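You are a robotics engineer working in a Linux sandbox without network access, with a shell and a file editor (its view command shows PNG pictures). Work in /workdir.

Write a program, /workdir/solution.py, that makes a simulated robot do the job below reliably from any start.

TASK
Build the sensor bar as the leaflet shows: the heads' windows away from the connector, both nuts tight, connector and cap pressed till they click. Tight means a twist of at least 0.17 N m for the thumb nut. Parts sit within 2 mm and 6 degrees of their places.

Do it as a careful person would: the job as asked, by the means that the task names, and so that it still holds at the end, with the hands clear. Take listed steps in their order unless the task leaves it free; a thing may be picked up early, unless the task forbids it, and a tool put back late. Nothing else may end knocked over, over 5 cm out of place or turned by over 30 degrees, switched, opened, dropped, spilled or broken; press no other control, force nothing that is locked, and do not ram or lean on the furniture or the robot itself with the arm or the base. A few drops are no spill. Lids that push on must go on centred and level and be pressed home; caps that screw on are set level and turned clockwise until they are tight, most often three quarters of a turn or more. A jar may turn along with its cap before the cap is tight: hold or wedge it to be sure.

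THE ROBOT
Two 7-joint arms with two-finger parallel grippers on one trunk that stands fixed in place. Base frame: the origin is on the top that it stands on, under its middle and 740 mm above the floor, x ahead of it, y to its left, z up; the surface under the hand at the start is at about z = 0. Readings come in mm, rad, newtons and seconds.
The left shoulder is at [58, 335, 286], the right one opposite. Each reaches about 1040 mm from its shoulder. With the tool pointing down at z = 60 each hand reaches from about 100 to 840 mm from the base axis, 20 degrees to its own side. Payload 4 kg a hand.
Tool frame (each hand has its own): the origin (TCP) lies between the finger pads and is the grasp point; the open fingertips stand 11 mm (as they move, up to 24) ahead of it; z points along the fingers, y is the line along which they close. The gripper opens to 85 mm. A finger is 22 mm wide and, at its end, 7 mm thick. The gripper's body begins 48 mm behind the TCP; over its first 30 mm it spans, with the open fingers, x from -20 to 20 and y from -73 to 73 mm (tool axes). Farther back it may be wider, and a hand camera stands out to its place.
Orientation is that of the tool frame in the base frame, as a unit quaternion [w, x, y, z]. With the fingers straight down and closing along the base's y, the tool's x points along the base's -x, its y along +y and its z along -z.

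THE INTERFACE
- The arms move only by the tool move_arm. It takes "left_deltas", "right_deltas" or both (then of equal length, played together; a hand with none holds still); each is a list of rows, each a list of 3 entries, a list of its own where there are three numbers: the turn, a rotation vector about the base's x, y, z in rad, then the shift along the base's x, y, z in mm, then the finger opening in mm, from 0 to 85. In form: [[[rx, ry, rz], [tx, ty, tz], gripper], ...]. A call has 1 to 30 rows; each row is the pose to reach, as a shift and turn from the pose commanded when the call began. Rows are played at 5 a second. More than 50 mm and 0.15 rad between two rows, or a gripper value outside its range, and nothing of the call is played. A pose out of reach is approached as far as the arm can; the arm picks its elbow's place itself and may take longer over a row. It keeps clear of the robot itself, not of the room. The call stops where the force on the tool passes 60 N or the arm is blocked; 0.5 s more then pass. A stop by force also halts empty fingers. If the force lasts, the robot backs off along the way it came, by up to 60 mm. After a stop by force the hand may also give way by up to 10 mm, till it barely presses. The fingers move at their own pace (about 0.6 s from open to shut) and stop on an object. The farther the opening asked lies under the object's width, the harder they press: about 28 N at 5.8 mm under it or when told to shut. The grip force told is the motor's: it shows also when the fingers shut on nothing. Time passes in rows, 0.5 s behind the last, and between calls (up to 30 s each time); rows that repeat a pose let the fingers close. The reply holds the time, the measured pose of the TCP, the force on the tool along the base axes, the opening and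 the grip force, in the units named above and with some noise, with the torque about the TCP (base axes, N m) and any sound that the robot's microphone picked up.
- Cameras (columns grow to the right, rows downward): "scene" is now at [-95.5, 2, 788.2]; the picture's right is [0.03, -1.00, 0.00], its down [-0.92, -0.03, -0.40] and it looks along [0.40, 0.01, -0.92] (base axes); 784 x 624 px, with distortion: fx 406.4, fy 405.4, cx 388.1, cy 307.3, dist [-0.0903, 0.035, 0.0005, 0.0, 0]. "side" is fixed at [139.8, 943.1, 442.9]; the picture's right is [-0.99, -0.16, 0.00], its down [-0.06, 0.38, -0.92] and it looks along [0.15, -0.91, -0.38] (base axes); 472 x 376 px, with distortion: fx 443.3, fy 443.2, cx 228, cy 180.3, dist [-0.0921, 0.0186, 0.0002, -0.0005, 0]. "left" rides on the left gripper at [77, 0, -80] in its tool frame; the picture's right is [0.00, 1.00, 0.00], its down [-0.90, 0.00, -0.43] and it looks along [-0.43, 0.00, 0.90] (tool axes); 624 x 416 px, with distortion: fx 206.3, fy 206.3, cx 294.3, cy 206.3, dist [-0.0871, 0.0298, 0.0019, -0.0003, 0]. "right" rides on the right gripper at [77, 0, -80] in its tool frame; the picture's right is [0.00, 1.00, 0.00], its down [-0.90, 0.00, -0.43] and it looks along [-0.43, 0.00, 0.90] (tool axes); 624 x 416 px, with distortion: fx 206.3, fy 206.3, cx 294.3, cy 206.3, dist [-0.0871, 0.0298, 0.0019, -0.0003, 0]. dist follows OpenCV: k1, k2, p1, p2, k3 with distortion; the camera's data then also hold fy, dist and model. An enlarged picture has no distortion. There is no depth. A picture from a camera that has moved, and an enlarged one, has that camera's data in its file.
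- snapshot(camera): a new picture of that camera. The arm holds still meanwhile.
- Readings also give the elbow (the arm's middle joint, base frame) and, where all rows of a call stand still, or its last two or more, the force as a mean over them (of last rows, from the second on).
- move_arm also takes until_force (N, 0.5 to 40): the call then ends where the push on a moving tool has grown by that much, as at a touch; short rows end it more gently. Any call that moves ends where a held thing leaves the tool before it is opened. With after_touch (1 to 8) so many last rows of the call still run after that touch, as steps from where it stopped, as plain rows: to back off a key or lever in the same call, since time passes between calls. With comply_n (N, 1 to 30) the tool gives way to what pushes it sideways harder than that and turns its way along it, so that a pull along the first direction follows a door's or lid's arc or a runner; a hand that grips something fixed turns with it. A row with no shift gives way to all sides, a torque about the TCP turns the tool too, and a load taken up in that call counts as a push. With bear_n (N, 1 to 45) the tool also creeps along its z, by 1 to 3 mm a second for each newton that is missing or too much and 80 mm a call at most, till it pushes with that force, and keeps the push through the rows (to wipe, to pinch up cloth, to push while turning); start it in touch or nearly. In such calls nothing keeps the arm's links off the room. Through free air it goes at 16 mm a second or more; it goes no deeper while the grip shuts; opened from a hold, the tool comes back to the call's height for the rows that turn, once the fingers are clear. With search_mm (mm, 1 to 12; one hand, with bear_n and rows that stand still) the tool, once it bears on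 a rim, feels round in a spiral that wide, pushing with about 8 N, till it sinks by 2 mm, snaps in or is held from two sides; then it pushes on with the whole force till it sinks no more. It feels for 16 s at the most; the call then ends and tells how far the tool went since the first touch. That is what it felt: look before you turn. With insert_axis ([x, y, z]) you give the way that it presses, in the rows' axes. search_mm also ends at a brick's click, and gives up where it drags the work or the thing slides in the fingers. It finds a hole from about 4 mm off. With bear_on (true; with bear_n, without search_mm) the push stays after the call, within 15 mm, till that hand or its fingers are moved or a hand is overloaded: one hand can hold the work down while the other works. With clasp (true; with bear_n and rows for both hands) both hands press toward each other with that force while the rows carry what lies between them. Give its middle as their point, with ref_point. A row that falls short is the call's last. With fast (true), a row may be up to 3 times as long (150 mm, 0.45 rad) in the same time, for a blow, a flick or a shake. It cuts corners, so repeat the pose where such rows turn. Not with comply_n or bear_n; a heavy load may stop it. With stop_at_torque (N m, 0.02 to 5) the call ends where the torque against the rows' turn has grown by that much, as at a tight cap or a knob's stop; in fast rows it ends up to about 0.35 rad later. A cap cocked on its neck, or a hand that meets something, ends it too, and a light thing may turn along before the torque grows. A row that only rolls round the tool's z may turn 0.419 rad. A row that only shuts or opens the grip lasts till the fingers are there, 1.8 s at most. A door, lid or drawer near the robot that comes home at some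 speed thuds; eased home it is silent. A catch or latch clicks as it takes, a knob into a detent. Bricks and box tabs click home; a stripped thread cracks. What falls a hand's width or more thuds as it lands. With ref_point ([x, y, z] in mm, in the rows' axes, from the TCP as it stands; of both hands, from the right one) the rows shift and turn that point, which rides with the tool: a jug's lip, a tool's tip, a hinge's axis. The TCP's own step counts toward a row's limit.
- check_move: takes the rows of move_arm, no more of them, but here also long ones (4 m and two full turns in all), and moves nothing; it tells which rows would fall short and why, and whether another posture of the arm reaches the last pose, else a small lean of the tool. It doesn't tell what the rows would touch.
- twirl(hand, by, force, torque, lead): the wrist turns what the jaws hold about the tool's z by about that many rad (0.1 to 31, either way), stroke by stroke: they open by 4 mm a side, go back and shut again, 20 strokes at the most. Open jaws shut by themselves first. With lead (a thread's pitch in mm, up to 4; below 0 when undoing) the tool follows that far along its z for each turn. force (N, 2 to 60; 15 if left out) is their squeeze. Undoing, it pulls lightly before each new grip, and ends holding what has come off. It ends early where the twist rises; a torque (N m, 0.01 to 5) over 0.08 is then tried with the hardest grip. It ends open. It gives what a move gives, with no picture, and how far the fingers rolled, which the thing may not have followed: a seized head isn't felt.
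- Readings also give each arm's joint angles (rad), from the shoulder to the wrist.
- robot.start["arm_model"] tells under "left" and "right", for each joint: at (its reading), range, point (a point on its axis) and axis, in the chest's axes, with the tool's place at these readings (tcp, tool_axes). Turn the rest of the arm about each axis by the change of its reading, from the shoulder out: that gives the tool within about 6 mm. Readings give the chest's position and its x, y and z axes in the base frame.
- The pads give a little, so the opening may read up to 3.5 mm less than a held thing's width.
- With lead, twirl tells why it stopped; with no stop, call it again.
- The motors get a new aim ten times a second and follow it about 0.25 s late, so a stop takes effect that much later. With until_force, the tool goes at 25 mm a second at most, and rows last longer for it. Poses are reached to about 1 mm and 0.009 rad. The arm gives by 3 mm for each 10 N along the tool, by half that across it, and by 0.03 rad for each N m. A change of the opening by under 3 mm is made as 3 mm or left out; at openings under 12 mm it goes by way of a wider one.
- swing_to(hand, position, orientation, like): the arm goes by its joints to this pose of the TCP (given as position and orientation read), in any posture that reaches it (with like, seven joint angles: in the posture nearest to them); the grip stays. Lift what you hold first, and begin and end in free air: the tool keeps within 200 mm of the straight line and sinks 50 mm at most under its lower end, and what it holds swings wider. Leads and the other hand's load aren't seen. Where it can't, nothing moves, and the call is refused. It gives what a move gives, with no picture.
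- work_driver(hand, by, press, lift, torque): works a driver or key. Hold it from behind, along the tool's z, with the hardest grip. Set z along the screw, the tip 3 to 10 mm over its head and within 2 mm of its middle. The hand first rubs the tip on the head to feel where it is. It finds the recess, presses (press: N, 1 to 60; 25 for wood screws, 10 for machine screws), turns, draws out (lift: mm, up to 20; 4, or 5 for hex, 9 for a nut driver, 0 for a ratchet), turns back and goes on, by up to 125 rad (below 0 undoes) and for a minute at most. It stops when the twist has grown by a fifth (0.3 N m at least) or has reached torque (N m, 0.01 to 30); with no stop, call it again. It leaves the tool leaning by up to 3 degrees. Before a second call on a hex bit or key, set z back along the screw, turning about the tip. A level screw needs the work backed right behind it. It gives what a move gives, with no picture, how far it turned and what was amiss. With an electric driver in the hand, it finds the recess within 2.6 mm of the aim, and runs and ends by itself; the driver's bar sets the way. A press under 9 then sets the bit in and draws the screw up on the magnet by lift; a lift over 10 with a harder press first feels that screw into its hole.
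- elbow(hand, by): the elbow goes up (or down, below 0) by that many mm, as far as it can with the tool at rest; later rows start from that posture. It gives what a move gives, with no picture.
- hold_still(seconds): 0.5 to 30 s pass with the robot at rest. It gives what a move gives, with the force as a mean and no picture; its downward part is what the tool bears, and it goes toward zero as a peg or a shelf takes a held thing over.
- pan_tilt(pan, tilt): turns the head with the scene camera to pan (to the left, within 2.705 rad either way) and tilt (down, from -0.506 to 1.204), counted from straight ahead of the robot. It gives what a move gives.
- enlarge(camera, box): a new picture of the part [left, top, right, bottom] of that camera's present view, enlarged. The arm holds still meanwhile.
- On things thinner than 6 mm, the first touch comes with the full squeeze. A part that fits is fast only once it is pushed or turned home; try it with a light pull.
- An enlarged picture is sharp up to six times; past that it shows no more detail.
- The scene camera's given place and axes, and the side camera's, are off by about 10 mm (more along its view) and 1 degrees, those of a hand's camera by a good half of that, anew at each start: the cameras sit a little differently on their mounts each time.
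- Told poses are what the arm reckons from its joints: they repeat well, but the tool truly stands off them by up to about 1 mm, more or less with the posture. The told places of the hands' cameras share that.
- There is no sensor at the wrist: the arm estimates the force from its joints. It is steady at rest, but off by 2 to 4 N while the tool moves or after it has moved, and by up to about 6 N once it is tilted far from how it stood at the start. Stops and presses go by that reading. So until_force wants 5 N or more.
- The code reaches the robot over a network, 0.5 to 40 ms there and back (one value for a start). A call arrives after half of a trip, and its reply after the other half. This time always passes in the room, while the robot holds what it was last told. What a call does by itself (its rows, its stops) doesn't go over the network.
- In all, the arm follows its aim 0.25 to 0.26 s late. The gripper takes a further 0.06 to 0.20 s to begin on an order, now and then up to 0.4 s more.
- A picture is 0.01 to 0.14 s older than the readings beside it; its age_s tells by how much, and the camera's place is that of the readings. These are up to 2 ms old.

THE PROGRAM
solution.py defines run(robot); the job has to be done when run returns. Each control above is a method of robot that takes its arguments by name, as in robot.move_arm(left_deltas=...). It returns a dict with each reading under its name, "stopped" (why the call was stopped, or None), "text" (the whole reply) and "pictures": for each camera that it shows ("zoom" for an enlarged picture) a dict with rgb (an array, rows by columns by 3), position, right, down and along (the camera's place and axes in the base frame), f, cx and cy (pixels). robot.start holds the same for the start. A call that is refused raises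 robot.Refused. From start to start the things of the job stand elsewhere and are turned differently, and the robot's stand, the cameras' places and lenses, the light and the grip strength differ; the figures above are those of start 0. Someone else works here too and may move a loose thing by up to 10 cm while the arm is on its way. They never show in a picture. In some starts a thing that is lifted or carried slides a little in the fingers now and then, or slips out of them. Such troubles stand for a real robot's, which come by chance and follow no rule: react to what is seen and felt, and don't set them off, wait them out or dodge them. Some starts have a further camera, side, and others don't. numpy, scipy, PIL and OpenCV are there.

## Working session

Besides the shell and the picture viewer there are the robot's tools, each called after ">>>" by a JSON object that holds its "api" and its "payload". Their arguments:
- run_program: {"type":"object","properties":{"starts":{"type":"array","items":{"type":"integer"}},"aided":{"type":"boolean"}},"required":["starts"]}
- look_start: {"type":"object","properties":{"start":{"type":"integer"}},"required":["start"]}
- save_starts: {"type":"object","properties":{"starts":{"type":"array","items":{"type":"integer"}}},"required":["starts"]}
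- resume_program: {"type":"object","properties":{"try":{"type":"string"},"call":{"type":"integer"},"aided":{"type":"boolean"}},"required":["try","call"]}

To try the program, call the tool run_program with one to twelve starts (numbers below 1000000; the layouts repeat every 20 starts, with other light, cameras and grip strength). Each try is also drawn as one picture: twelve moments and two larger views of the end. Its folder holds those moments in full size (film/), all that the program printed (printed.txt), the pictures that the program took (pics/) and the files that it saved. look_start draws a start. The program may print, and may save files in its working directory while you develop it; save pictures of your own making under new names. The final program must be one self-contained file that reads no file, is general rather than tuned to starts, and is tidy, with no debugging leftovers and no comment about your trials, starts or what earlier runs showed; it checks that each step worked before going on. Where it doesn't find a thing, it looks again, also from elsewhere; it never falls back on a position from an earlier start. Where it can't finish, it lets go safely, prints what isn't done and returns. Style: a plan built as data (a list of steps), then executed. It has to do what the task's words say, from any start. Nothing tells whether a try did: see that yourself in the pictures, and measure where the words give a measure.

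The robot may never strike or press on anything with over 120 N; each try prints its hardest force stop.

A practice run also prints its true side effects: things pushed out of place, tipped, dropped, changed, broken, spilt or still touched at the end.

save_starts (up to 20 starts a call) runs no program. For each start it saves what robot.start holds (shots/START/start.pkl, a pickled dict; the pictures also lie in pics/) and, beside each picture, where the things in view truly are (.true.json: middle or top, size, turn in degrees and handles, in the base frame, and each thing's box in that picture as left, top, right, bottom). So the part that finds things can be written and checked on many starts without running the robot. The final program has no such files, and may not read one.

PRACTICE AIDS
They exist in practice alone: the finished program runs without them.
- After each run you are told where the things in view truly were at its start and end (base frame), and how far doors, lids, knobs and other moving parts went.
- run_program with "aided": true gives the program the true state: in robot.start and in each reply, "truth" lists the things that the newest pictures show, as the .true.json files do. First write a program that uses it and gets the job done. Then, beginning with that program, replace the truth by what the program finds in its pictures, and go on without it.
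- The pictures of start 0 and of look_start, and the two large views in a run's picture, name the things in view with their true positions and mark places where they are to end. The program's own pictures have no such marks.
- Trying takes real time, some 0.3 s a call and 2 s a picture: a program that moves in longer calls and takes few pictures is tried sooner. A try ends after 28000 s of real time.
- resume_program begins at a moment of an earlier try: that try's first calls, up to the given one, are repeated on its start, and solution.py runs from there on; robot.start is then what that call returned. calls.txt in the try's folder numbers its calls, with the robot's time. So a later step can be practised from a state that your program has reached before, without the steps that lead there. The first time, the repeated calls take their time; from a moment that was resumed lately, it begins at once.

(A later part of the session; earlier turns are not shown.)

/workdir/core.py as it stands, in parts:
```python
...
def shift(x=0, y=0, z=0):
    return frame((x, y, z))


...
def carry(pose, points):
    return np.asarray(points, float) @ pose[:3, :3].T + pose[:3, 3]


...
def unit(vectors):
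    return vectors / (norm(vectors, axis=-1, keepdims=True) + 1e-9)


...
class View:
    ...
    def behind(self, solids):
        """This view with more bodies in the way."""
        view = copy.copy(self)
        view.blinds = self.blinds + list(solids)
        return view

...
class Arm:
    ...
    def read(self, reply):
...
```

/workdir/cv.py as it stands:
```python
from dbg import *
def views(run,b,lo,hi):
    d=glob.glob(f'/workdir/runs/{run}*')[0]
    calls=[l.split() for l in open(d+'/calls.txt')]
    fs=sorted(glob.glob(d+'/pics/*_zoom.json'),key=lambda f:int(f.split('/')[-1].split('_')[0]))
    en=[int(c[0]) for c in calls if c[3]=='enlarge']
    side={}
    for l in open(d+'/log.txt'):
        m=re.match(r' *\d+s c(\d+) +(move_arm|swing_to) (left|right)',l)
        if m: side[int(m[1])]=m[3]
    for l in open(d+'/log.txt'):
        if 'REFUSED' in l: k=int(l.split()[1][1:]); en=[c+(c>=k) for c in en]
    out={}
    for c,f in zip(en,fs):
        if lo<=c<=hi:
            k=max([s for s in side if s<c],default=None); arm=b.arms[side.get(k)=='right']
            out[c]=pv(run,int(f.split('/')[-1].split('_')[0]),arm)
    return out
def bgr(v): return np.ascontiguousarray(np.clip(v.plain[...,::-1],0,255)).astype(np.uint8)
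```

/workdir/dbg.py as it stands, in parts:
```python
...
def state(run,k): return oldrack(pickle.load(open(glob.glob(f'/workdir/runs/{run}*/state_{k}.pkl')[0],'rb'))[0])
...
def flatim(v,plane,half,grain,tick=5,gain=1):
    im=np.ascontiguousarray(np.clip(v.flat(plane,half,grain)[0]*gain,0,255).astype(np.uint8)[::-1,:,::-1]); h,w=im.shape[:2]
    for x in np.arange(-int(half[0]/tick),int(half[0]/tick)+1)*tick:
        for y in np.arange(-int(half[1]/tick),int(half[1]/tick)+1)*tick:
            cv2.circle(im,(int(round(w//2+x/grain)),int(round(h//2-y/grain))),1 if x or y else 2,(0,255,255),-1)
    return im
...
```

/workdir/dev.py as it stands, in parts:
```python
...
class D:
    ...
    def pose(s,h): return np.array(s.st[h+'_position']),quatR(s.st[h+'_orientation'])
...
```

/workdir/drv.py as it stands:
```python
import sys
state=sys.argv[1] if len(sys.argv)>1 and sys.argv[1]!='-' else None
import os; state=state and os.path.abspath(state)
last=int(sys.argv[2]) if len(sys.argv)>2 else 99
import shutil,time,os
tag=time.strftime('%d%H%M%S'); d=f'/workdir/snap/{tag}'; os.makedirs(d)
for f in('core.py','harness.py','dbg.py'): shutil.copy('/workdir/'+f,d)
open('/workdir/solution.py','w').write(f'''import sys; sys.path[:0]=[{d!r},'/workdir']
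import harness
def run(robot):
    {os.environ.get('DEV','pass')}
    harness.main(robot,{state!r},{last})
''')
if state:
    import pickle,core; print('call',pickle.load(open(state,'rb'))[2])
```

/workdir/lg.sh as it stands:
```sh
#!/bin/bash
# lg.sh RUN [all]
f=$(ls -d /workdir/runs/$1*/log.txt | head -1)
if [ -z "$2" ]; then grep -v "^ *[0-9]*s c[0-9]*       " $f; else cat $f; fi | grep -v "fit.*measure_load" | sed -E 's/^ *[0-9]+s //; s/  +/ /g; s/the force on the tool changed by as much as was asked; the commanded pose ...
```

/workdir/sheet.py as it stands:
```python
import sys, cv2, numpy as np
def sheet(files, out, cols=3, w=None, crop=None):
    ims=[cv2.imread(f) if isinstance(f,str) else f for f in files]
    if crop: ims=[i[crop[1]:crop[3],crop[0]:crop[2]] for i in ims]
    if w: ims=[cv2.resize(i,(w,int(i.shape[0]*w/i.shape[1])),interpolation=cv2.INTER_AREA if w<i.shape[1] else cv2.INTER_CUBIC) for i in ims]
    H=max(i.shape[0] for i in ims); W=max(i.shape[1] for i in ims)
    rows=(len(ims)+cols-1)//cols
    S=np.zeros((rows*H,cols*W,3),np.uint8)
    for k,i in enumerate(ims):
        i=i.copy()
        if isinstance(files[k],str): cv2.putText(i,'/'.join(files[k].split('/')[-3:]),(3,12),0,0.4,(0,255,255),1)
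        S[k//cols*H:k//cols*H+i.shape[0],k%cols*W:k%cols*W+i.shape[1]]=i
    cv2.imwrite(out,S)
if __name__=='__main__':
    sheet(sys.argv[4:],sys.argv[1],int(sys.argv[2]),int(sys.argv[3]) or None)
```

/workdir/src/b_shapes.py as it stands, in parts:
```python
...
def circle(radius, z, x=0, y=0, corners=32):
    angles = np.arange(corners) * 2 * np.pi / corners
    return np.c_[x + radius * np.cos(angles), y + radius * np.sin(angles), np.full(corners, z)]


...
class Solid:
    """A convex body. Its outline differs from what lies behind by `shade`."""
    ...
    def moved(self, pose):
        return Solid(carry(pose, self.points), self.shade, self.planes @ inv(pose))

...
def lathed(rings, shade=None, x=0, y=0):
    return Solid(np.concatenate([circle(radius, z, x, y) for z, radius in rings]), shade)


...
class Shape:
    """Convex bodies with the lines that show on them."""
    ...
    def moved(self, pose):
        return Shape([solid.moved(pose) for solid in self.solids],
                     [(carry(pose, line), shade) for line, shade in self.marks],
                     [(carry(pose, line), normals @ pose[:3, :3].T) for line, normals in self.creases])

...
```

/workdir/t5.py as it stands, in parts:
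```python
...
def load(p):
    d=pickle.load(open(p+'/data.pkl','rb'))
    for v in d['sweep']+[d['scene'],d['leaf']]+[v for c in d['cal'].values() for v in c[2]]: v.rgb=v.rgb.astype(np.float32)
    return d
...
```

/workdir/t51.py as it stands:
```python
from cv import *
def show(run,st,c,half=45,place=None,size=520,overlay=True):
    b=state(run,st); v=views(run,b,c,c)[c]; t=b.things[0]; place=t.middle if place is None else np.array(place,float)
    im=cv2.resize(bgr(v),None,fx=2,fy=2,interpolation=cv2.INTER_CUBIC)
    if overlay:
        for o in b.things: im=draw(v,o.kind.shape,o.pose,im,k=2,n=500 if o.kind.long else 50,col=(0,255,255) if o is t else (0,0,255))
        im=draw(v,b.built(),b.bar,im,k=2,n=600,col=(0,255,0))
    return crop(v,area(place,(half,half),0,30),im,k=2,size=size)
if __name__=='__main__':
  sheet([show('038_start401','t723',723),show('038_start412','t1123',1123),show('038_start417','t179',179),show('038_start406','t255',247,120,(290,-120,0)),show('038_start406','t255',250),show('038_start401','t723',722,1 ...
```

```bash
cd /workdir && export OMP_NUM_THREADS=1 OPENBLAS_NUM_THREADS=1 && ls runs/038_start401/ | grep state_ | tr '\n' ' '; ls runs/038_start412/ | grep state_ | tr '\n' ' '; ls runs/038_start417/ | grep state_ | tr '\n' ' '; ls runs/038_start406/ | grep state_ | tr '\n' ' '; DEV="harness.droptest(robot,0.8)" python3 drv.py runs/038_start401/state_t716.pkl
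```

```text
state_0.pkl state_1.pkl state_2.pkl state_3.pkl state_4.pkl state_5.pkl state_6.pkl state_7.pkl state_8.pkl state_9.pkl state_t283.pkl state_t520.pkl state_t640.pkl state_t716.pkl state_t723.pkl state_t728.pkl state_t733.pkl state_t738.pkl state_t74.pkl state_t743.pkl state_t833.pkl state_t920.pkl state_t922.pkl state_0.pkl state_1.pkl state_10.pkl state_11.pkl state_12.pkl state_13.pkl state_2.pkl state_3.pkl state_4.pkl state_5.pkl state_6.pkl state_7.pkl state_8.pkl state_9.pkl state_t1116.pkl state_t1123.pkl state_t1128.pkl state_t1133.pkl state_t1138.pkl state_t1143.pkl state_t1148.pkl state_t1153.pkl state_t1155.pkl state_t158.pkl state_t173.pkl state_t186.pkl state_t194.pkl state_t202.pkl state_t304.pkl state_t377.pkl state_t523.pkl state_t680.pkl state_t721.pkl state_t73.pkl state_t733.pkl state_t746.pkl state_t802.pkl state_t856.pkl state_t932.pkl state_0.pkl state_1.pkl state_t153.pkl state_t179.pkl state_t184.pkl state_t189.pkl state_t194.pkl state_t199.pkl state_t204.pkl state_t209.pkl state_t211.pkl state_t82.pkl state_0.pkl state_1.pkl state_2.pkl state_3.pkl state_t149.pkl state_t161.pkl state_t166.pkl state_t243.pkl state_t255.pkl state_t265.pkl state_t308.pkl state_t318.pkl state_t328.pkl state_t338.pkl state_t379.pkl state_t381.pkl call 716
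```

>>> {"api": "resume_program", "payload": {"try": "038_start401", "call": 716}}

```text
start 401: the program crashed; ended at 1336 s after 0 calls; force stops 0; side effects: none; picture: runs/039_start401/film.png
truly, at the start (base frame, mm): circuit board middle [317.0, 358.0, 17.0], turned -110.0 degrees; light baffle middle [507.0, 415.0, 12.0], turned -166.0 degrees; cover plate middle [243.0, 389.0, 16.0], turned -110.0 degrees; sensor head middle [180.0, -170.0, 24.0], turned -98.0 degrees; red lens middle [397.0, -53.0, 8.0], turned -117.0 degrees; sensor head middle [173.0, -219.0, 24.0], turned -98.0 degrees; green lens middle [169.0, -77.0, 8.0], turned 89.0 degrees; sensor head middle [165.0, -269.0, 24.0], turned -98.0 degrees; yellow lens middle [469.0, -350.0, 8.0], turned -18.0 degrees; sensor head middle [158.0, -318.0, 24.0], turned -98.0 degrees; purple lens middle [328.0, -436.0, 8.0], turned -130.0 degrees; thumb nut middle [213.0, 92.0, 7.0], turned -139.0 degrees; thumb nut middle [435.0, 57.0, 7.0], turned 10.0 degrees; round connector middle [415.0, -1.0, 10.0], turned -125.0 degrees; connector cap middle [447.0, -240.0, 7.0], turned -8.0 degrees; leaflet middle [598.0, -63.0, 133.0], turned -98.0 degrees
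truly, at the end (base frame, mm): circuit board middle [315.0, 51.0, 24.0], turned -90.0 degrees; light baffle middle [316.0, 65.0, 33.0], turned -90.0 degrees; cover plate middle [243.0, 389.0, 16.0], turned -110.0 degrees; sensor head middle [315.0, 8.0, 31.0], turned -90.0 degrees; red lens middle [316.0, 119.0, 48.0], turned 17.0 degrees; sensor head middle [315.0, 44.0, 31.0], turned -90.0 degrees; green lens middle [316.0, 83.0, 48.0], turned 25.0 degrees; sensor head middle [316.0, 80.0, 31.0], turned -90.0 degrees; yellow lens middle [332.0, -231.0, 8.0], turned -48.0 degrees; sensor head middle [315.0, 116.0, 31.0], turned -90.0 degrees; purple lens middle [328.0, -436.0, 8.0], turned -130.0 degrees; thumb nut middle [213.0, 92.0, 7.0], turned -139.0 degrees; thumb nut middle [435.0, 57.0, 7.0], turned 10.0 degrees; round connector middle [316.0, -45.0, 26.0], turned 146.0 degrees; connector cap middle [447.0, -240.0, 7.0], turned -8.0 degrees; small parts rack middle [228.0, -253.0, 10.0], turned -98.0 degrees
Traceback (most recent call last):
  File "solution.py", line 4, in run
    harness.droptest(robot,0.8)
    ~~~~~~~~~~~~~~~~^^^^^^^^^^^
  File "/workdir/snap/24220639/harness.py", line 103, in droptest
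    rng=np.random.default_rng(int(abs(sum(robot.start['left_position'])+sum(robot.start['right_position']))*10)+int(robot.start['pictures']['scene']['rgb'].sum())%1000)
                                                                                                                    ~~~~~~~~~~~~~~~~~~~~~~~^^^^^^^^^
KeyError: 'scene'
```

```bash
cd /workdir && python3 - <<'EOF'
s=open('harness.py').read()
s=s.replace("+int(robot.start['pictures']['scene']['rgb'].sum())%1000)","+int(time.time())%1000)")
open('harness.py','w').write(s)
EOF
export OMP_NUM_THREADS=1 OPENBLAS_NUM_THREADS=1; DEV="harness.droptest(robot,0.8)" python3 drv.py runs/038_start401/state_t716.pkl
```

```text
call 716
```

>>> {"api": "resume_program", "payload": {"try": "038_start401", "call": 716}}

```text
start 401: the program ran to its end; ended at 3797 s after 1036 calls; force stops 0; side effects: none; picture: runs/040_start401/film.png
truly, at the start (base frame, mm): circuit board middle [317.0, 358.0, 17.0], turned -110.0 degrees; light baffle middle [507.0, 415.0, 12.0], turned -166.0 degrees; cover plate middle [243.0, 389.0, 16.0], turned -110.0 degrees; sensor head middle [180.0, -170.0, 24.0], turned -98.0 degrees; red lens middle [397.0, -53.0, 8.0], turned -117.0 degrees; sensor head middle [173.0, -219.0, 24.0], turned -98.0 degrees; green lens middle [169.0, -77.0, 8.0], turned 89.0 degrees; sensor head middle [165.0, -269.0, 24.0], turned -98.0 degrees; yellow lens middle [469.0, -350.0, 8.0], turned -18.0 degrees; sensor head middle [158.0, -318.0, 24.0], turned -98.0 degrees; purple lens middle [328.0, -436.0, 8.0], turned -130.0 degrees; thumb nut middle [213.0, 92.0, 7.0], turned -139.0 degrees; thumb nut middle [435.0, 57.0, 7.0], turned 10.0 degrees; round connector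 middle [415.0, -1.0, 10.0], turned -125.0 degrees; connector cap middle [447.0, -240.0, 7.0], turned -8.0 degrees; leaflet middle [598.0, -63.0, 133.0], turned -98.0 degrees
truly, at the end (base frame, mm): circuit board middle [315.0, 50.0, 24.0], turned -90.0 degrees; light baffle middle [315.0, 65.0, 33.0], turned -90.0 degrees; cover plate middle [394.0, 442.0, 10.0], turned -105.0 degrees; red lens middle [316.0, 119.0, 48.0], turned 17.0 degrees; green lens middle [316.0, 83.0, 48.0], turned 25.0 degrees; yellow lens middle [316.0, 47.0, 48.0], turned 48.0 degrees; purple lens middle [316.0, 10.0, 48.0], turned -28.0 degrees; thumb nut middle [213.0, 92.0, 7.0], turned -139.0 degrees; thumb nut middle [435.0, 57.0, 7.0], turned 10.0 degrees; round connector middle [316.0, -45.0, 26.0], turned 146.0 degrees; connector cap middle [447.0, -240.0, 7.0], turned -8.0 degrees
drop yellow lens [ 440. -325.   63.]
Trouble with the yellow lens: the yellow lens has slipped out of the fingers.
drop purple lens [ 387. -110.   99.]
Trouble with the purple lens: the purple lens has slipped out of the fingers.
Trouble with the purple lens: the purple lens isn't where it was.
drop cover [385. 444. 105.]
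Trouble with the cover: the cover has slipped out of the fingers.
Trouble with the cover: no hand can get at the cover.
Trouble with the cover: no hand can get at the cover.
Trouble with the cover: no hand can get at the cover.
Trouble with the cover: the yellow lens isn't seen in its place.
Trouble with the yellow lens: the fingers have missed the yellow lens.
Trouble with the yellow lens: the fingers have missed the yellow lens.
Trouble with the yellow lens: the fingers have missed the yellow lens.
Trouble with the yellow lens: the fingers have missed the yellow lens.
drop yellow lens [317.  46.  98.]
Trouble with the yellow lens: the yellow lens has slipped out of the fingers.
Trouble with the cover: no hand can get at the cover.
Trouble with the cover: the yellow lens isn't seen in its place.
Giving up: the yellow lens has failed 8 times.
Not fitted: yellow lens, cover, nut, nut, cap.
```

```bash
cd /workdir && W=150 ./lg.sh 040 | grep -v "fit .*\(evidence\|measure_bar\)" | awk '/DROP cover/{p=1} p' | head -90
```

```text
c960 DROP cover [384.65 444.47 104.94]
c962 !! set_aside the cover has slipped out of the fingers
c962 TROUBLE cover the cover has slipped out of the fingers
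c962 == saved t962
c962 RECOVER True
c964 STEP 11 cover
c966 search cover [391.53 442.11 8.8 ] yaw 75.3 tilt 21.8; [397.62 442.03 33.83] yaw -106.5 tilt 25.0
c968 update cover 0.56 [391.53 442.11 8.8 ] yaw 75.3 tilt 21.8
c969 search cover [393.2 439.43 0. ] yaw 75.5 tilt 0.0
c969 update cover 0.58 [393.2 439.43 0. ] yaw 75.5 tilt 0.0
c969 fit 119 refine score 0.68 sup 0.58 [ 0.09 0.06 -0.23] [-0.05 0.06 0.04]
c969 fit 120 refine score 0.81 sup 0.66 [-1.26 1.97 6.96] [ 5.37 19.14 -0.13]
c971 search cover [391.96 440.6 0. ] yaw 74.9 tilt 0.0
c971 update cover 0.57 [391.96 440.6 0. ] yaw 74.9 tilt 0.0
c972 search cover [392.64 439.97 0. ] yaw 75.4 tilt 0.0
c972 update cover 0.52 [392.64 439.97 0. ] yaw 75.4 tilt 0.0
c972 fit 125 refine score 0.57 sup 0.52 [ 0.03 0.07 -0.11] [-0.04 0.03 0.01]
c972 fit 126 refine score 0.77 sup 0.68 [-1.59 -1.59 0.33] [ 0.9 14.46 -0.08]
c993 search cover [391.8 442.48 8.51] yaw 75.3 tilt 23.6; [396.1 442.36 28.17] yaw 72.9 tilt 18.4; [404.92 438.96 40.43] yaw -111.0 tilt 18.0
c1000 update cover 0.57 [391.8 442.48 8.51] yaw 75.3 tilt 23.6
c1001 search cover [392.94 439.64 0. ] yaw 75.5 tilt 0.0
c1001 update cover 0.57 [392.94 439.64 0. ] yaw 75.5 tilt 0.0
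c1001 fit 130 refine score 0.67 sup 0.57 [ 0.08 0.1 -0.23] [-0.04 0.05 0.03]
c1001 fit 131 refine score 0.82 sup 0.67 [-1.22 1.87 7.11] [ 5.26 19.17 -0.13]
c1003 search cover [391.77 440.05 0. ] yaw 74.3 tilt 0.0
c1003 update cover 0.59 [391.77 440.05 0. ] yaw 74.3 tilt 0.0
c1004 search cover [392.47 439.44 0. ] yaw 75.2 tilt 0.0
c1004 update cover 0.59 [392.47 439.44 0. ] yaw 75.2 tilt 0.0
c1004 fit 136 refine score 0.66 sup 0.59 [ 0.02 0.07 -0.16] [-0.07 0.06 -0.04]
c1004 fit 137 refine score 0.84 sup 0.72 [-0.84 1.94 7.03] [ 5.21 18.85 0.24]
c1006 search cover [391.84 440.35 0. ] yaw 74.6 tilt 0.0
c1006 update cover 0.64 [391.84 440.35 0. ] yaw 74.6 tilt 0.0
c1007 search cover [392.5 440.61 0. ] yaw 75.3 tilt 0.0
c1007 update cover 0.59 [392.5 440.61 0. ] yaw 75.3 tilt 0.0
c1007 fit 142 refine score 0.64 sup 0.59 [-0.03 -0.2 -0.12] [-0.06 0.02 -0.02]
c1007 fit 143 refine score 0.70 sup 0.64 [-0.33 -1.17 -0.85] [-2.53 1.16 0.32]
c1007 search cover [391.8 442.48 8.51] yaw 75.3 tilt 23.6; [396.1 442.36 28.17] yaw 72.9 tilt 18.4; [313.76 28.85 45. ] yaw 90.1 tilt 0.0
c1009 update cover 0.57 [391.8 442.48 8.51] yaw 75.3 tilt 23.6
c1010 search cover [392.82 439.78 0. ] yaw 75.5 tilt 0.0
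c1010 update cover 0.56 [392.82 439.78 0. ] yaw 75.5 tilt 0.0
c1010 fit 147 refine score 0.66 sup 0.56 [ 0.08 0.11 -0.23] [-0.04 0.06 0.03]
c1010 fit 148 refine score 0.81 sup 0.67 [-1.21 1.93 7.17] [ 5.31 19.1 -0.1 ]
c1012 search cover [392.15 440.45 0. ] yaw 74.6 tilt 0.0
c1012 update cover 0.57 [392.15 440.45 0. ] yaw 74.6 tilt 0.0
c1013 search cover [392.78 440.16 0. ] yaw 75.3 tilt 0.0
c1013 update cover 0.57 [392.78 440.16 0. ] yaw 75.3 tilt 0.0
c1013 fit 153 refine score 0.64 sup 0.57 [ 0.02 0.04 -0.13] [-0.07 0.04 0.02]
c1013 fit 154 refine score 0.75 sup 0.65 [-1.06 -1.28 1.4 ] [ 0.7 12.27 0.11]
c1015 update nut 0.61 [213.36 93.19 0. ] yaw 4.0 tilt 0.0
c1015 update nut 0.83 [435.29 58.1 0. ] yaw 5.3 tilt 0.0
c1015 search cover 
c1015 search cover [322.93 65.37 60.16] yaw 90.0 tilt 44.8
c1015 update cover 0.45 [322.93 65.37 60.16] yaw 90.0 tilt 44.8
c1016 search cover [324.56 62.71 45. ] yaw 90.1 tilt 0.0
c1016 search cover [319.45 62.82 45. ] yaw 90.1 tilt 0.0
c1016 update cover 0.00 [322.93 65.37 60.16] yaw 90.0 tilt 44.8
c1016 fit 162 refine score 0.30 sup 0.30 [ 4.38 -0.56 0.01] [-0.01 0.01 -0.17]
c1016 fit 163 refine score 0.48 sup 0.50 [ 1.68 -0.72 4.44] [-0.2 -3.74 -0.01]
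c1018 search cover [396.06 441.48 8.02] yaw 75.1 tilt 5.0; [397.22 441.22 26.72] yaw -104.7 tilt 32.9
c1020 update cover 0.50 [396.06 441.48 8.02] yaw 75.1 tilt 5.0
c1021 search cover [392.9 440.23 0. ] yaw 75.4 tilt 0.0
c1021 update cover 0.53 [392.9 440.23 0. ] yaw 75.4 tilt 0.0
c1021 fit 167 refine score 0.63 sup 0.53 [-0. -0.13 0.16] [0.02 0.03 0.01]
c1021 fit 168 refine score 0.86 sup 0.70 [-0.98 1.44 6.14] [ 4.71 18.85 -0.11]
c1023 update cover 0.46 [397.22 441.22 26.72] yaw -104.7 tilt 32.9
c1024 search cover [392.84 440.42 0. ] yaw 75.4 tilt 0.0
c1024 update cover 0.58 [392.84 440.42 0. ] yaw 75.4 tilt 0.0
c1024 fit 172 refine score 0.66 sup 0.58 [-0.01 -0.08 0.07] [ 0.01 0.02 -0. ]
c1024 fit 173 refine score 0.81 sup 0.69 [-1.05 1.38 6.51] [ 4.93 19.34 -0.06]
c1045 search cover [392.08 442.68 7.08] yaw 75.4 tilt 19.5; [394. 442. 21.59] yaw 75.7 tilt 27.2; [402.21 446.59 40.43] yaw -109.0 tilt 18.0
c1050 update cover 0.54 [392.08 442.68 7.08] yaw 75.4 tilt 19.5
c1051 search cover [392.86 440.08 0. ] yaw 75.3 tilt 0.0
c1051 update cover 0.67 [392.08 442.68 7.08] yaw 75.4 tilt 19.5
c1051 fit 177 refine score 0.81 sup 0.67 [-0.27 -0.89 -0.06] [-0.1 0.1 -0.09]
c1051 fit 178 refine score 0.81 sup 0.66 [-0.03 -0.07 -0.08] [-0.09 0.64 -0.01]
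c1053 search cover [392.28 440.94 0. ] yaw 75.4 tilt 0.0
c1053 update cover 0.58 [392.28 440.94 0. ] yaw 75.4 tilt 0.0
c1054 search cover [392.79 440.23 0. ] yaw 75.4 tilt 0.0
c1054 update cover 0.54 [392.79 440.23 0. ] yaw 75.4 tilt 0.0
c1054 fit 183 refine score 0.62 sup 0.54 [ 0.01 -0.01 0.1 ] [0.03 0.03 0. ]
c1054 fit 184 refine score 0.83 sup 0.70 [-1.01 1.47 6.41] [ 4.93 19.24 -0.06]
c1056 search cover [392.49 441.11 0. ] yaw 75.3 tilt 0.0
c1056 update cover 0.57 [392.49 441.11 0. ] yaw 75.3 tilt 0.0
c1057 search cover [393.03 440.5 0. ] yaw 75.4 tilt 0.0
c1057 update cover 0.59 [393.03 440.5 0. ] yaw 75.4 tilt 0.0
c1057 fit 189 refine score 0.65 sup 0.59 [ 0.02 -0.13 0.2 ] [ 0.03 -0.03 0.01]
c1057 fit 190 refine score 0.84 sup 0.73 [-1.01 1.46 6.51] [ 5.02 19.38 -0.05]
c1057 search cover [392.08 442.68 7.08] yaw 75.4 tilt 19.5; [394. 442. 21.59] yaw 75.7 tilt 27.2; [315.29 65.1 45. ] yaw 90.1 tilt 0.0
c1059 update cover 0.54 [392.08 442.68 7.08] yaw 75.4 tilt 19.5
c1060 search cover [392.84 439.94 0. ] yaw 75.3 tilt 0.0
```

```bash
cd /workdir && export OMP_NUM_THREADS=1 OPENBLAS_NUM_THREADS=1 && cat > t53.py <<'EOF'
from t51 import *
import os
print(sorted(f for f in os.listdir('runs/040_start401') if f.startswith('state')))
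b=state('040','t962'); d=glob.glob('runs/040*')[0]
print(open(d+'/calls.txt').read()[:300]); print(os.listdir(d+'/pics')[:5])
EOF
python3 t53.py; W=150 ./lg.sh 040 | grep "TROUBLE\|STEP\|inspect\|sits" | tail -42
```

```text
['state_10.pkl', 'state_11.pkl', 'state_t1066.pkl', 'state_t1188.pkl', 'state_t1310.pkl', 'state_t1321.pkl', 'state_t1334.pkl', 'state_t1347.pkl', 'state_t1360.pkl', 'state_t1430.pkl', 'state_t1510.pkl', 'state_t1738.pkl', 'state_t1746.pkl', 'state_t1748.pkl', 'state_t737.pkl', 'state_t838.pkl', 'state_t850.pkl', 'state_t962.pkl']
1 1.7 s swing_to
2 4.5 s swing_to
3 7.3 s swing_to
4 8.9 s swing_to
5 13.9 s swing_to
6 18.9 s swing_to
7 20.0 s pan_tilt
8 20.0 s snapshot
9 20.2 s enlarge
10 25.7 s swing_to
11 29.8 s swing_to
12 29.8 s enlarge
13 34.9 s swing_to
14 34.9 s enlarge
15 39.5 s swing_to
16 39.5 s enlarge
17 41.6 s swi
['1115_zoom.png', '1313_zoom.json', '1369_zoom.json', '1073_zoom.json', '1468_zoom.json']
c1202 STEP 11 cover
c1310 TROUBLE cover no hand can get at the cover
c1315 fit 431 sits score 0.71 sup 0.71 [ 0.1 -1.22 1.13] [-1.37 -0.09 -1.46]
c1315 sits purple lens True
c1315 inspect purple lens True
c1318 fit 433 sits score 0.51 sup 0.49 [-0.55 -2.04 0.58] [0.36 0.34 1.37]
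c1318 sits yellow lens False
c1321 fit 435 sits score 0.46 sup 0.44 [-0.1 -2.33 0.66] [-1.04 -0.4 -0.11]
c1321 sits yellow lens False
c1321 inspect yellow lens False
c1323 STEP 9 yellow lens
c1334 TROUBLE yellow lens the fingers have missed the yellow lens
c1336 STEP 9 yellow lens
c1347 TROUBLE yellow lens the fingers have missed the yellow lens
c1349 STEP 9 yellow lens
c1360 TROUBLE yellow lens the fingers have missed the yellow lens
c1362 STEP 9 yellow lens
c1430 TROUBLE yellow lens the fingers have missed the yellow lens
c1432 STEP 9 yellow lens
c1510 TROUBLE yellow lens the yellow lens has slipped out of the fingers
c1512 STEP 9 yellow lens
c1613 fit 574 sits score 0.49 sup 0.48 [0. 0.92 0.33] [ 0.48 -1.72 0.19]
c1613 sits yellow lens True
c1616 fit 576 sits score 0.48 sup 0.47 [0.03 0.38 0.87] [ 1.61 -0.66 -0.3 ]
c1616 sits yellow lens True
c1616 inspect yellow lens True
c1619 fit 578 sits score 0.69 sup 0.68 [-0.06 -0.31 1.06] [ 1.08 -0.46 1.16]
c1619 sits purple lens True
c1619 inspect purple lens True
c1622 fit 580 sits score 0.63 sup 0.62 [-0.07 -0.2 0.62] [ 0.78 -0.46 -2.03]
c1622 sits green lens True
c1622 inspect green lens True
c1625 fit 582 sits score 0.59 sup 0.59 [-0.33 0.1 0.43] [-0.81 0.21 1.17]
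c1625 sits red lens True
c1625 inspect red lens True
c1625 STEP 11 cover
c1738 TROUBLE cover no hand can get at the cover
c1743 fit 691 sits score 0.51 sup 0.50 [ 0.75 -2.01 0.9 ] [-1.58 -4.16 0.04]
c1743 sits yellow lens False
c1746 fit 693 sits score 0.46 sup 0.45 [ 0.01 -2.44 0.48] [-1.33 -0.75 0.26]
c1746 sits yellow lens False
c1746 inspect yellow lens False
```

```bash
cd /workdir && ls runs/040_start401/pics/*.png | sed 's/.*\///' | sort -n | sed -n '1,6p;100,103p' | tr '\n' ' '; ls runs/040_start401/pics/*.png | wc -l; grep enlarge runs/040_start401/calls.txt | awk '$1>716' | head -4;  grep -c enlarge runs/040_start401/calls.txt; ls runs/038_start401/pics/*.png | sed 's/.*\///' | sort -n | sed -n '1,12p' | tr '\n' ' '; grep "enlarge\|snap" runs/038_start401/calls.txt | head -5
```

```text
775_zoom.png 777_zoom.png 778_zoom.png 781_zoom.png 783_zoom.png 796_zoom.png 1089_zoom.png 1091_zoom.png 1094_zoom.png 1099_zoom.png 417
720 1342.5 s enlarge
722 1348.4 s enlarge
723 1348.7 s enlarge
726 1361.7 s enlarge
628
000_left.png 000_right.png 000_scene.png 000_side.png 011_scene.png 012_zoom.png 016_zoom.png 019_zoom.png 021_zoom.png 024_zoom.png 026_zoom.png 029_zoom.png 8 20.0 s snapshot
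9 20.2 s enlarge
12 29.8 s enlarge
14 34.9 s enlarge
16 39.5 s enlarge
```

```bash
cd /workdir && export OMP_NUM_THREADS=1 OPENBLAS_NUM_THREADS=1 && sed -i 's/    out={}/    out={}; en=en[len(en)-len(fs):]/' cv.py && cat > t53.py <<'EOF'
from t51 import *
sheet([show('040','t1066',969,130),show('040','t1066',972,130),show('040','t1066',1051,130,overlay=False),show('040','t1321',1317,30,(316,47,40)),show('040','t1321',1320,30,(316,47,40)),show('040','t1334',1326,30,(316,47,40))],'v/s.png',3)
EOF
python3 t53.py; W=150 ./lg.sh 040 all | awk '/^c1316/{p=1} p' | head -48
```

```text
c1316 swing_to left [342. 75. 175.7] F [-0.1 1.5 0.9] op 31.9 t 2716.8 
c1318 fit 432 measure_bar score 0.57 sup 0.81 [-0.15 0.12 -0.63] [0.02 0.24 0.05]
c1318 fit 433 sits score 0.51 sup 0.49 [-0.55 -2.04 0.58] [0.36 0.34 1.37]
c1318 sits yellow lens False
c1319 swing_to left [331.2 81.8 175.1] F [0.1 1.6 1.6] op 31.9 t 2719.6 
c1321 fit 434 measure_bar score 0.55 sup 0.75 [ 0.35 -0.08 0.55] [ 0. 0.15 -0.08]
c1321 fit 435 sits score 0.46 sup 0.44 [-0.1 -2.33 0.66] [-1.04 -0.4 -0.11]
c1321 sits yellow lens False
c1321 inspect yellow lens False
c1321 == saved t1321
c1321 RECOVER True
c1322 move_arm left [331.2 81.8 174.8] F [0.2 1.6 1.6] op 40.0 t 2721.6 
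c1323 move_arm left {'until_force': 15} [331.2 81.8 174.8] F [0.1 1.6 1.5] op 40.0 t 2722.5 
c1323 STEP 9 yellow lens
c1324 swing_to left [320.1 75.6 159.9] F [0.5 1. 0. ] op 40.0 t 2724.2 
c1325 fit 436 evidence score 0.58 sup 0.71 [-0.23 -0.37 -0.08] [ 0.01 0. -4.51]
c1325 update nut 0.71 [213.36 93.19 0. ] yaw 4.0 tilt 0.0
c1325 fit 437 evidence score 0.57 sup 0.71 [-1.39 -0.41 -0.08] [-0. 0. -1.6]
c1325 update nut 0.71 [435.29 58.1 0. ] yaw 5.3 tilt 0.0
c1325 fit 438 evidence score 0.74 sup 0.59 [ 0.29 -3.24 0.05] [-0. -0.01 -0.79]
c1325 update yellow lens 0.59 [315.15 47.56 40. ] yaw -89.9 tilt 0.0
c1326 fit 439 evidence score 0.91 sup 0.70 [ 0.18 -1.43 0.16] [-0.02 0.06 -1.55]
c1326 search yellow lens [315.91 49.32 45. ] yaw -2.0 tilt 0.0
c1326 fit 440 evidence score 0.98 sup 0.81 [-0.04 -0.24 0.22] [-0.06 0. -1.31]
c1326 fit 441 refine score 0.98 sup 0.81 [-0.04 -0.24 0.22] [-0.06 0. -1.31]
c1326 fit 442 refine score 0.84 sup 0.94 [0.06 0.17 4.3 ] [-10.42 1.44 -0.86]
c1326 update yellow lens 0.81 [315.91 49.32 45. ] yaw -2.0 tilt 0.0
c1326 fit 443 refine score 0.98 sup 0.81 [-0.04 -0.24 0.22] [-0.06 0. -1.31]
c1326 fit 444 refine score 0.84 sup 0.94 [0.06 0.17 4.3 ] [-10.42 1.44 -0.86]
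c1327 move_arm left [320.2 75.6 160. ] F [0.4 1.1 0. ] op 22.9 t 2728.1 
c1328 swing_to left [317.6 62.3 187.1] F [-0.6 0.5 0.1] op 22.9 t 2729.4 
c1330 move_arm left {'until_force': 12} [317.7 61.7 116.9] F [-1. 0.4 0.2] op 22.9 t 2733.0 
c1331 fit 445 refine score 0.56 sup 0.61 [-0.04 2.07 -0.27] [-0.02 -0.04 5.54]
c1331 fit 446 refine score 0.98 sup 0.82 [-0.44 -2.43 -4.48] [ 6.4 -0.02 -0.62]
c1332 move_arm left {'until_force': 8} [316.8 61.1 104. ] F [-1.1 1.5 -0.5] op 22.9 t 2734.6 
c1333 move_arm left {'until_force': 8} [316.5 57.1 82.5] F [ 0.4 0.2 -0.6] op 22.9 t 2736.5 
c1334 move_arm left [316.5 57.1 82.5] F [ 0.4 0.2 -0.6] op 0.0 t 2737.6 
c1334 !! take the fingers have missed the yellow lens
c1334 TROUBLE yellow lens the fingers have missed the yellow lens
c1334 == saved t1334
c1334 RECOVER True
c1335 move_arm left [316.5 57.1 82.4] F [ 0.4 0.2 -0.6] op 7.9 t 2738.7 
c1336 move_arm left {'until_force': 15} [315.9 57.2 130.6] F [-0.5 1.6 -0.2] op 7.9 t 2741.4 
c1336 STEP 9 yellow lens
c1337 swing_to left [310.9 78.2 168.9] F [-0.7 0.4 0.5] op 7.9 t 2743.6 
c1338 fit 447 evidence score 0.62 sup 0.79 [-0.55 -0.4 -0.08] [ 0. 0.01 -5.5 ]
c1338 update nut 0.79 [213.36 93.19 0. ] yaw 4.0 tilt 0.0
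c1338 fit 448 evidence score 0.49 sup 0.58 [-1.34 0.54 -0.05] [0. 0. 0.08]
```

View /workdir/v/s.png

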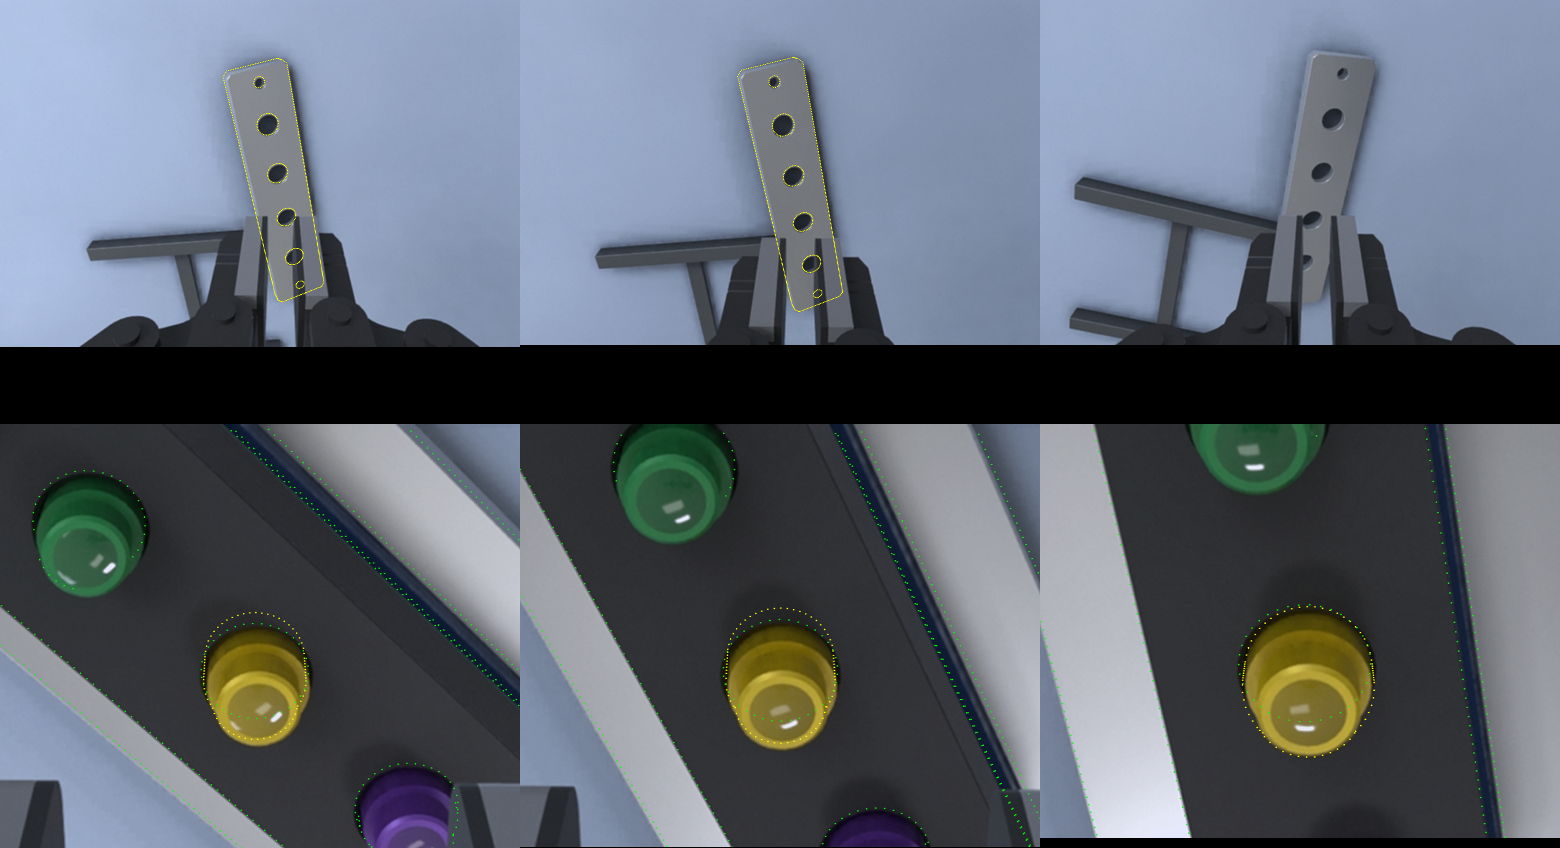

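```bash
cd /workdir && python3 sheet.py v/s.png 2 800 runs/040_start401/fit_431_sits.jpg runs/040_start401/fit_433_sits.jpg runs/040_start401/fit_435_sits.jpg runs/040_start401/fit_576_sits.jpg; grep -h "sits score" runs/03[35]*/log.txt | wc -l; for r in runs/03[35]* runs/038* runs/040*; do grep -h -A1 "sits score" $r/log.txt | grep -v "^--" | paste - - | grep "lens"; done | sed -E 's/.*score ([0-9.]+) sup [0-9.]+ \[([^]]*)\].* sits (.*)/\1 \2 \3/' | awk '{n=$5; c[n]++; s[n]+=$1; d=sqrt($2*$2+$3*$3); m[n]+=d; if(d>x[n])x[n]=d; if(d>1.3)k[n]++; if($7=="False")f[n]++} END{for(n in c) print n,c[n],s[n]/c[n],m[n]/c[n],x[n],k[n],f[n]}'
```

```text
378
purple 40 0.7385 0.492802 1.23146  
red 39 0.705385 0.431596 1.09772  
yellow 44 0.509773 0.904701 2.44002 6 4
green 39 0.65641 0.477168 1.40289 2 
```

View /workdir/v/s.png

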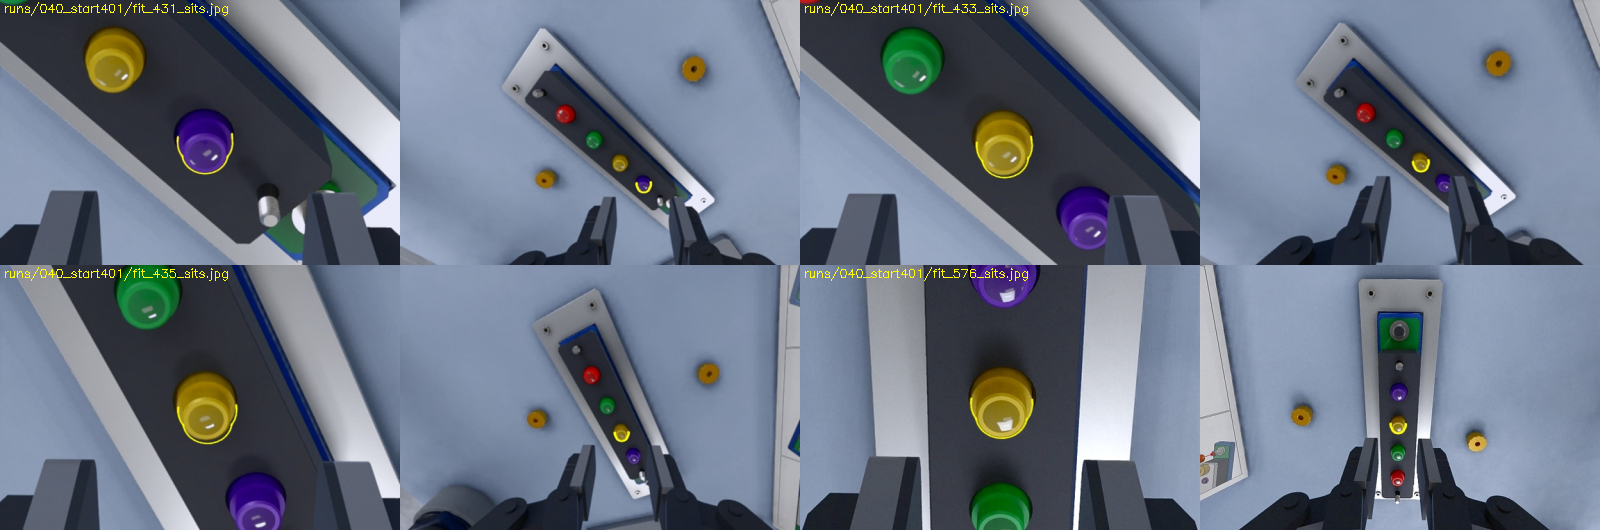

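```bash
cd /workdir && export OMP_NUM_THREADS=1 OPENBLAS_NUM_THREADS=1 && cat t40.py; cat > t54.py <<'EOF'
from cv import *
b=state('040','t1321'); V=views('040',b,1311,1330)
out=[]
for c,x in ((1314,54),(1317,18),(1320,18),(1326,18),(1317,-18)):
    v=V[c]; P=b.arms[0].bar@shift(x,0,56); out.append(flatim(v,P,(11,11),0.05,tick=100,gain=1.3))
    im=out[-1]
    for r in (5,5.7,6.6): cv2.ellipse(im,(220,220),(int(r/.05),)*2,0,0,25,(0,0,255),1)
sheet(out,'v/s.png',5)
EOF
python3 t54.py
```

```text
from cv import *
import core
def closes(run,name):
    d=glob.glob(f'runs/{run}*')[0]
    L=[l for l in open(d+'/log.txt') if not re.match(r' *\d+s c\d+       ',l)]
    for i,l in enumerate(L):
        m=re.search(r'c(\d+) update (\w+(?: lens)?) ([\d.]+) \[(.*)\] yaw (\S+) tilt (\S+)',l)
        if m and m[2]==name and i+1<len(L) and ' refine ' in L[i+1]:
            yield int(m[1]),np.array(m[4].split(),float),float(m[5]),float(m[6]),float(m[3])
if __name__=='__main__':
  k=KINDS['nut']
  for d in sorted(glob.glob('runs/03[35]_*')):
    run=d[5:]; b=state(run,0)
    for c,p,yaw,tilt,sup in list(closes(run,'nut'))[:3]:
        V=views(run,b,c-1,c); out=[]
        for v in V.values():
            for rest in (ROUND[0],ROUND[3]):
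                r=spot(k,v,p,(9,9),0,[rest],2); f=confirm(k,r,[v])
                out.append('%.2f/%.2f'%(f[0].support,fit(NUT,f[0].pose,[v],LYING,4).score) if f else '-')
        print(run,c,p,tilt,sup,out)
```

View /workdir/v/s.png

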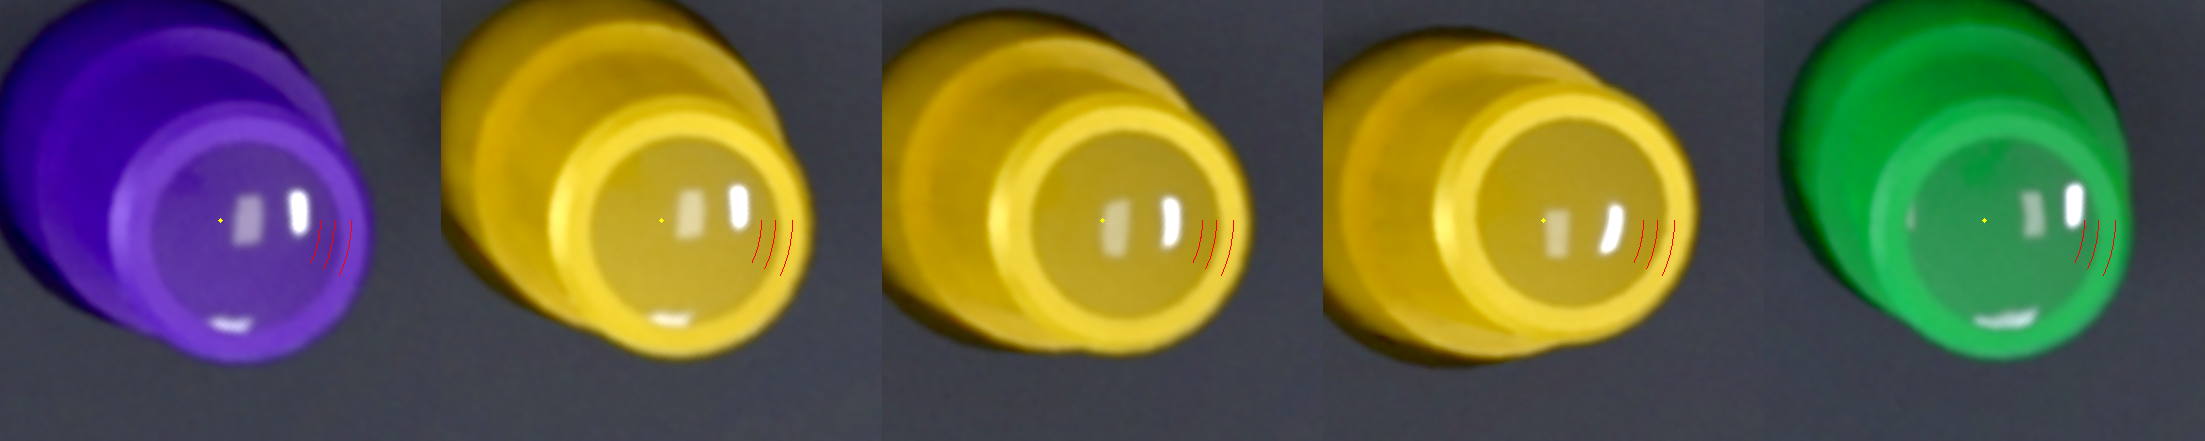

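```bash
cd /workdir && export OMP_NUM_THREADS=1 OPENBLAS_NUM_THREADS=1 && cat > t55.py <<'EOF'
from cv import *
import os
def shapes(shade):
    S=[lathed([(0, 8.1), (8.5, 8.1)], shade), lathed([(8.5, 6.6), (15.1, 6.6), (16, 5.7)], shade)]
    Z=np.zeros((0,3))
    return [Shape(S),Shape(S,[(circle(4.7,16),DARK)]),Shape(S,[(circle(4.7,16),2*DARK)],[(circle(8.1,8.5),Z)]),Shape([Solid(s.points) for s in S],[(circle(4.7,16),2*DARK)])]
R=collections.defaultdict(list)
for d in sorted(glob.glob('runs/03[35]_*'))[:]:
    run=d[5:]
    for k,shade in zip((8,9,10,11),(RED,GREEN,YELLOW,PURPLE)):
        f=f'{d}/state_{k}.pkl'
        if not os.path.exists(f): continue
        b,_,c=pickle.load(open(f,'rb')); step=b.done[-1]
        V=list(views(run,b,c-1,c).values())
        if len(V)<2: continue
        arm=[a for a in b.arms if a not in b.parked][0]
        V=[v.behind(sum((s.shape for s in b.done[:-1]),JIG).moved(arm.bar).solids) for v in V]
        seat=arm.bar@step.seat; away=unit((seat[:3,3]-V[0].pose[:3,3])*(1,1,0)); ray=unit(seat[:3,3]-V[0].pose[:3,3]); tan=norm(ray[:2])/-ray[2]
        for i,sh in enumerate(shapes(shade)):
            r=fit(sh,seat,V,(1,1,.5,.02,.02,.04),3); dd=carry(r.pose,(0,0,16))-carry(seat,(0,0,16))
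            R[step.name,i].append((r.score,dd@away+dd[2]*tan,np.cross(away,dd)[2]))
for k in sorted(R): a=np.array(R[k]); print(k,len(a),a.mean(0),a.std(0),abs(a).max(0),a[:,0].min().round(2))
EOF
python3 t55.py
```

```text
('green lens', 0) 16 [ 0.71 -0.05  0.16] [0.07 0.31 0.23] [0.83 0.65 0.45] 0.6
('green lens', 1) 16 [ 0.64 -0.19  0.09] [0.06 0.22 0.25] [0.75 0.6  0.45] 0.52
('green lens', 2) 16 [ 0.74 -0.17  0.08] [0.04 0.22 0.25] [0.81 0.58 0.46] 0.66
('green lens', 3) 16 [ 0.73 -0.19  0.09] [0.08 0.22 0.24] [0.86 0.6  0.46] 0.59
('purple lens', 0) 16 [ 0.76 -0.01  0.21] [0.07 0.33 0.28] [0.88 0.68 0.81] 0.65
('purple lens', 1) 16 [ 0.68 -0.14  0.26] [0.05 0.28 0.3 ] [0.78 0.63 0.74] 0.57
('purple lens', 2) 16 [ 0.76 -0.11  0.26] [0.04 0.29 0.29] [0.83 0.62 0.73] 0.69
('purple lens', 3) 16 [ 0.68 -0.14  0.24] [0.06 0.31 0.29] [0.79 0.65 0.73] 0.6
('red lens', 0) 16 [0.8  0.17 0.09] [0.08 0.32 0.18] [0.92 0.69 0.45] 0.62
('red lens', 1) 16 [ 0.66 -0.02  0.01] [0.08 0.34 0.19] [0.79 0.56 0.38] 0.52
('red lens', 2) 16 [ 0.7  -0.01  0.01] [0.06 0.34 0.19] [0.77 0.57 0.39] 0.58
('red lens', 3) 16 [ 0.71 -0.07  0.01] [0.11 0.32 0.18] [0.88 0.55 0.36] 0.43
('yellow lens', 0) 16 [0.5  0.63 0.27] [0.04 0.54 0.3 ] [0.57 1.66 0.86] 0.41
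('yellow lens', 1) 16 [0.59 0.09 0.26] [0.03 0.32 0.35] [0.64 0.67 1.22] 0.55
('yellow lens', 2) 16 [0.69 0.1  0.26] [0.02 0.33 0.35] [0.72 0.71 1.23] 0.64
('yellow lens', 3) 16 [0.75 0.05 0.26] [0.06 0.33 0.35] [0.82 0.64 1.23] 0.62
```

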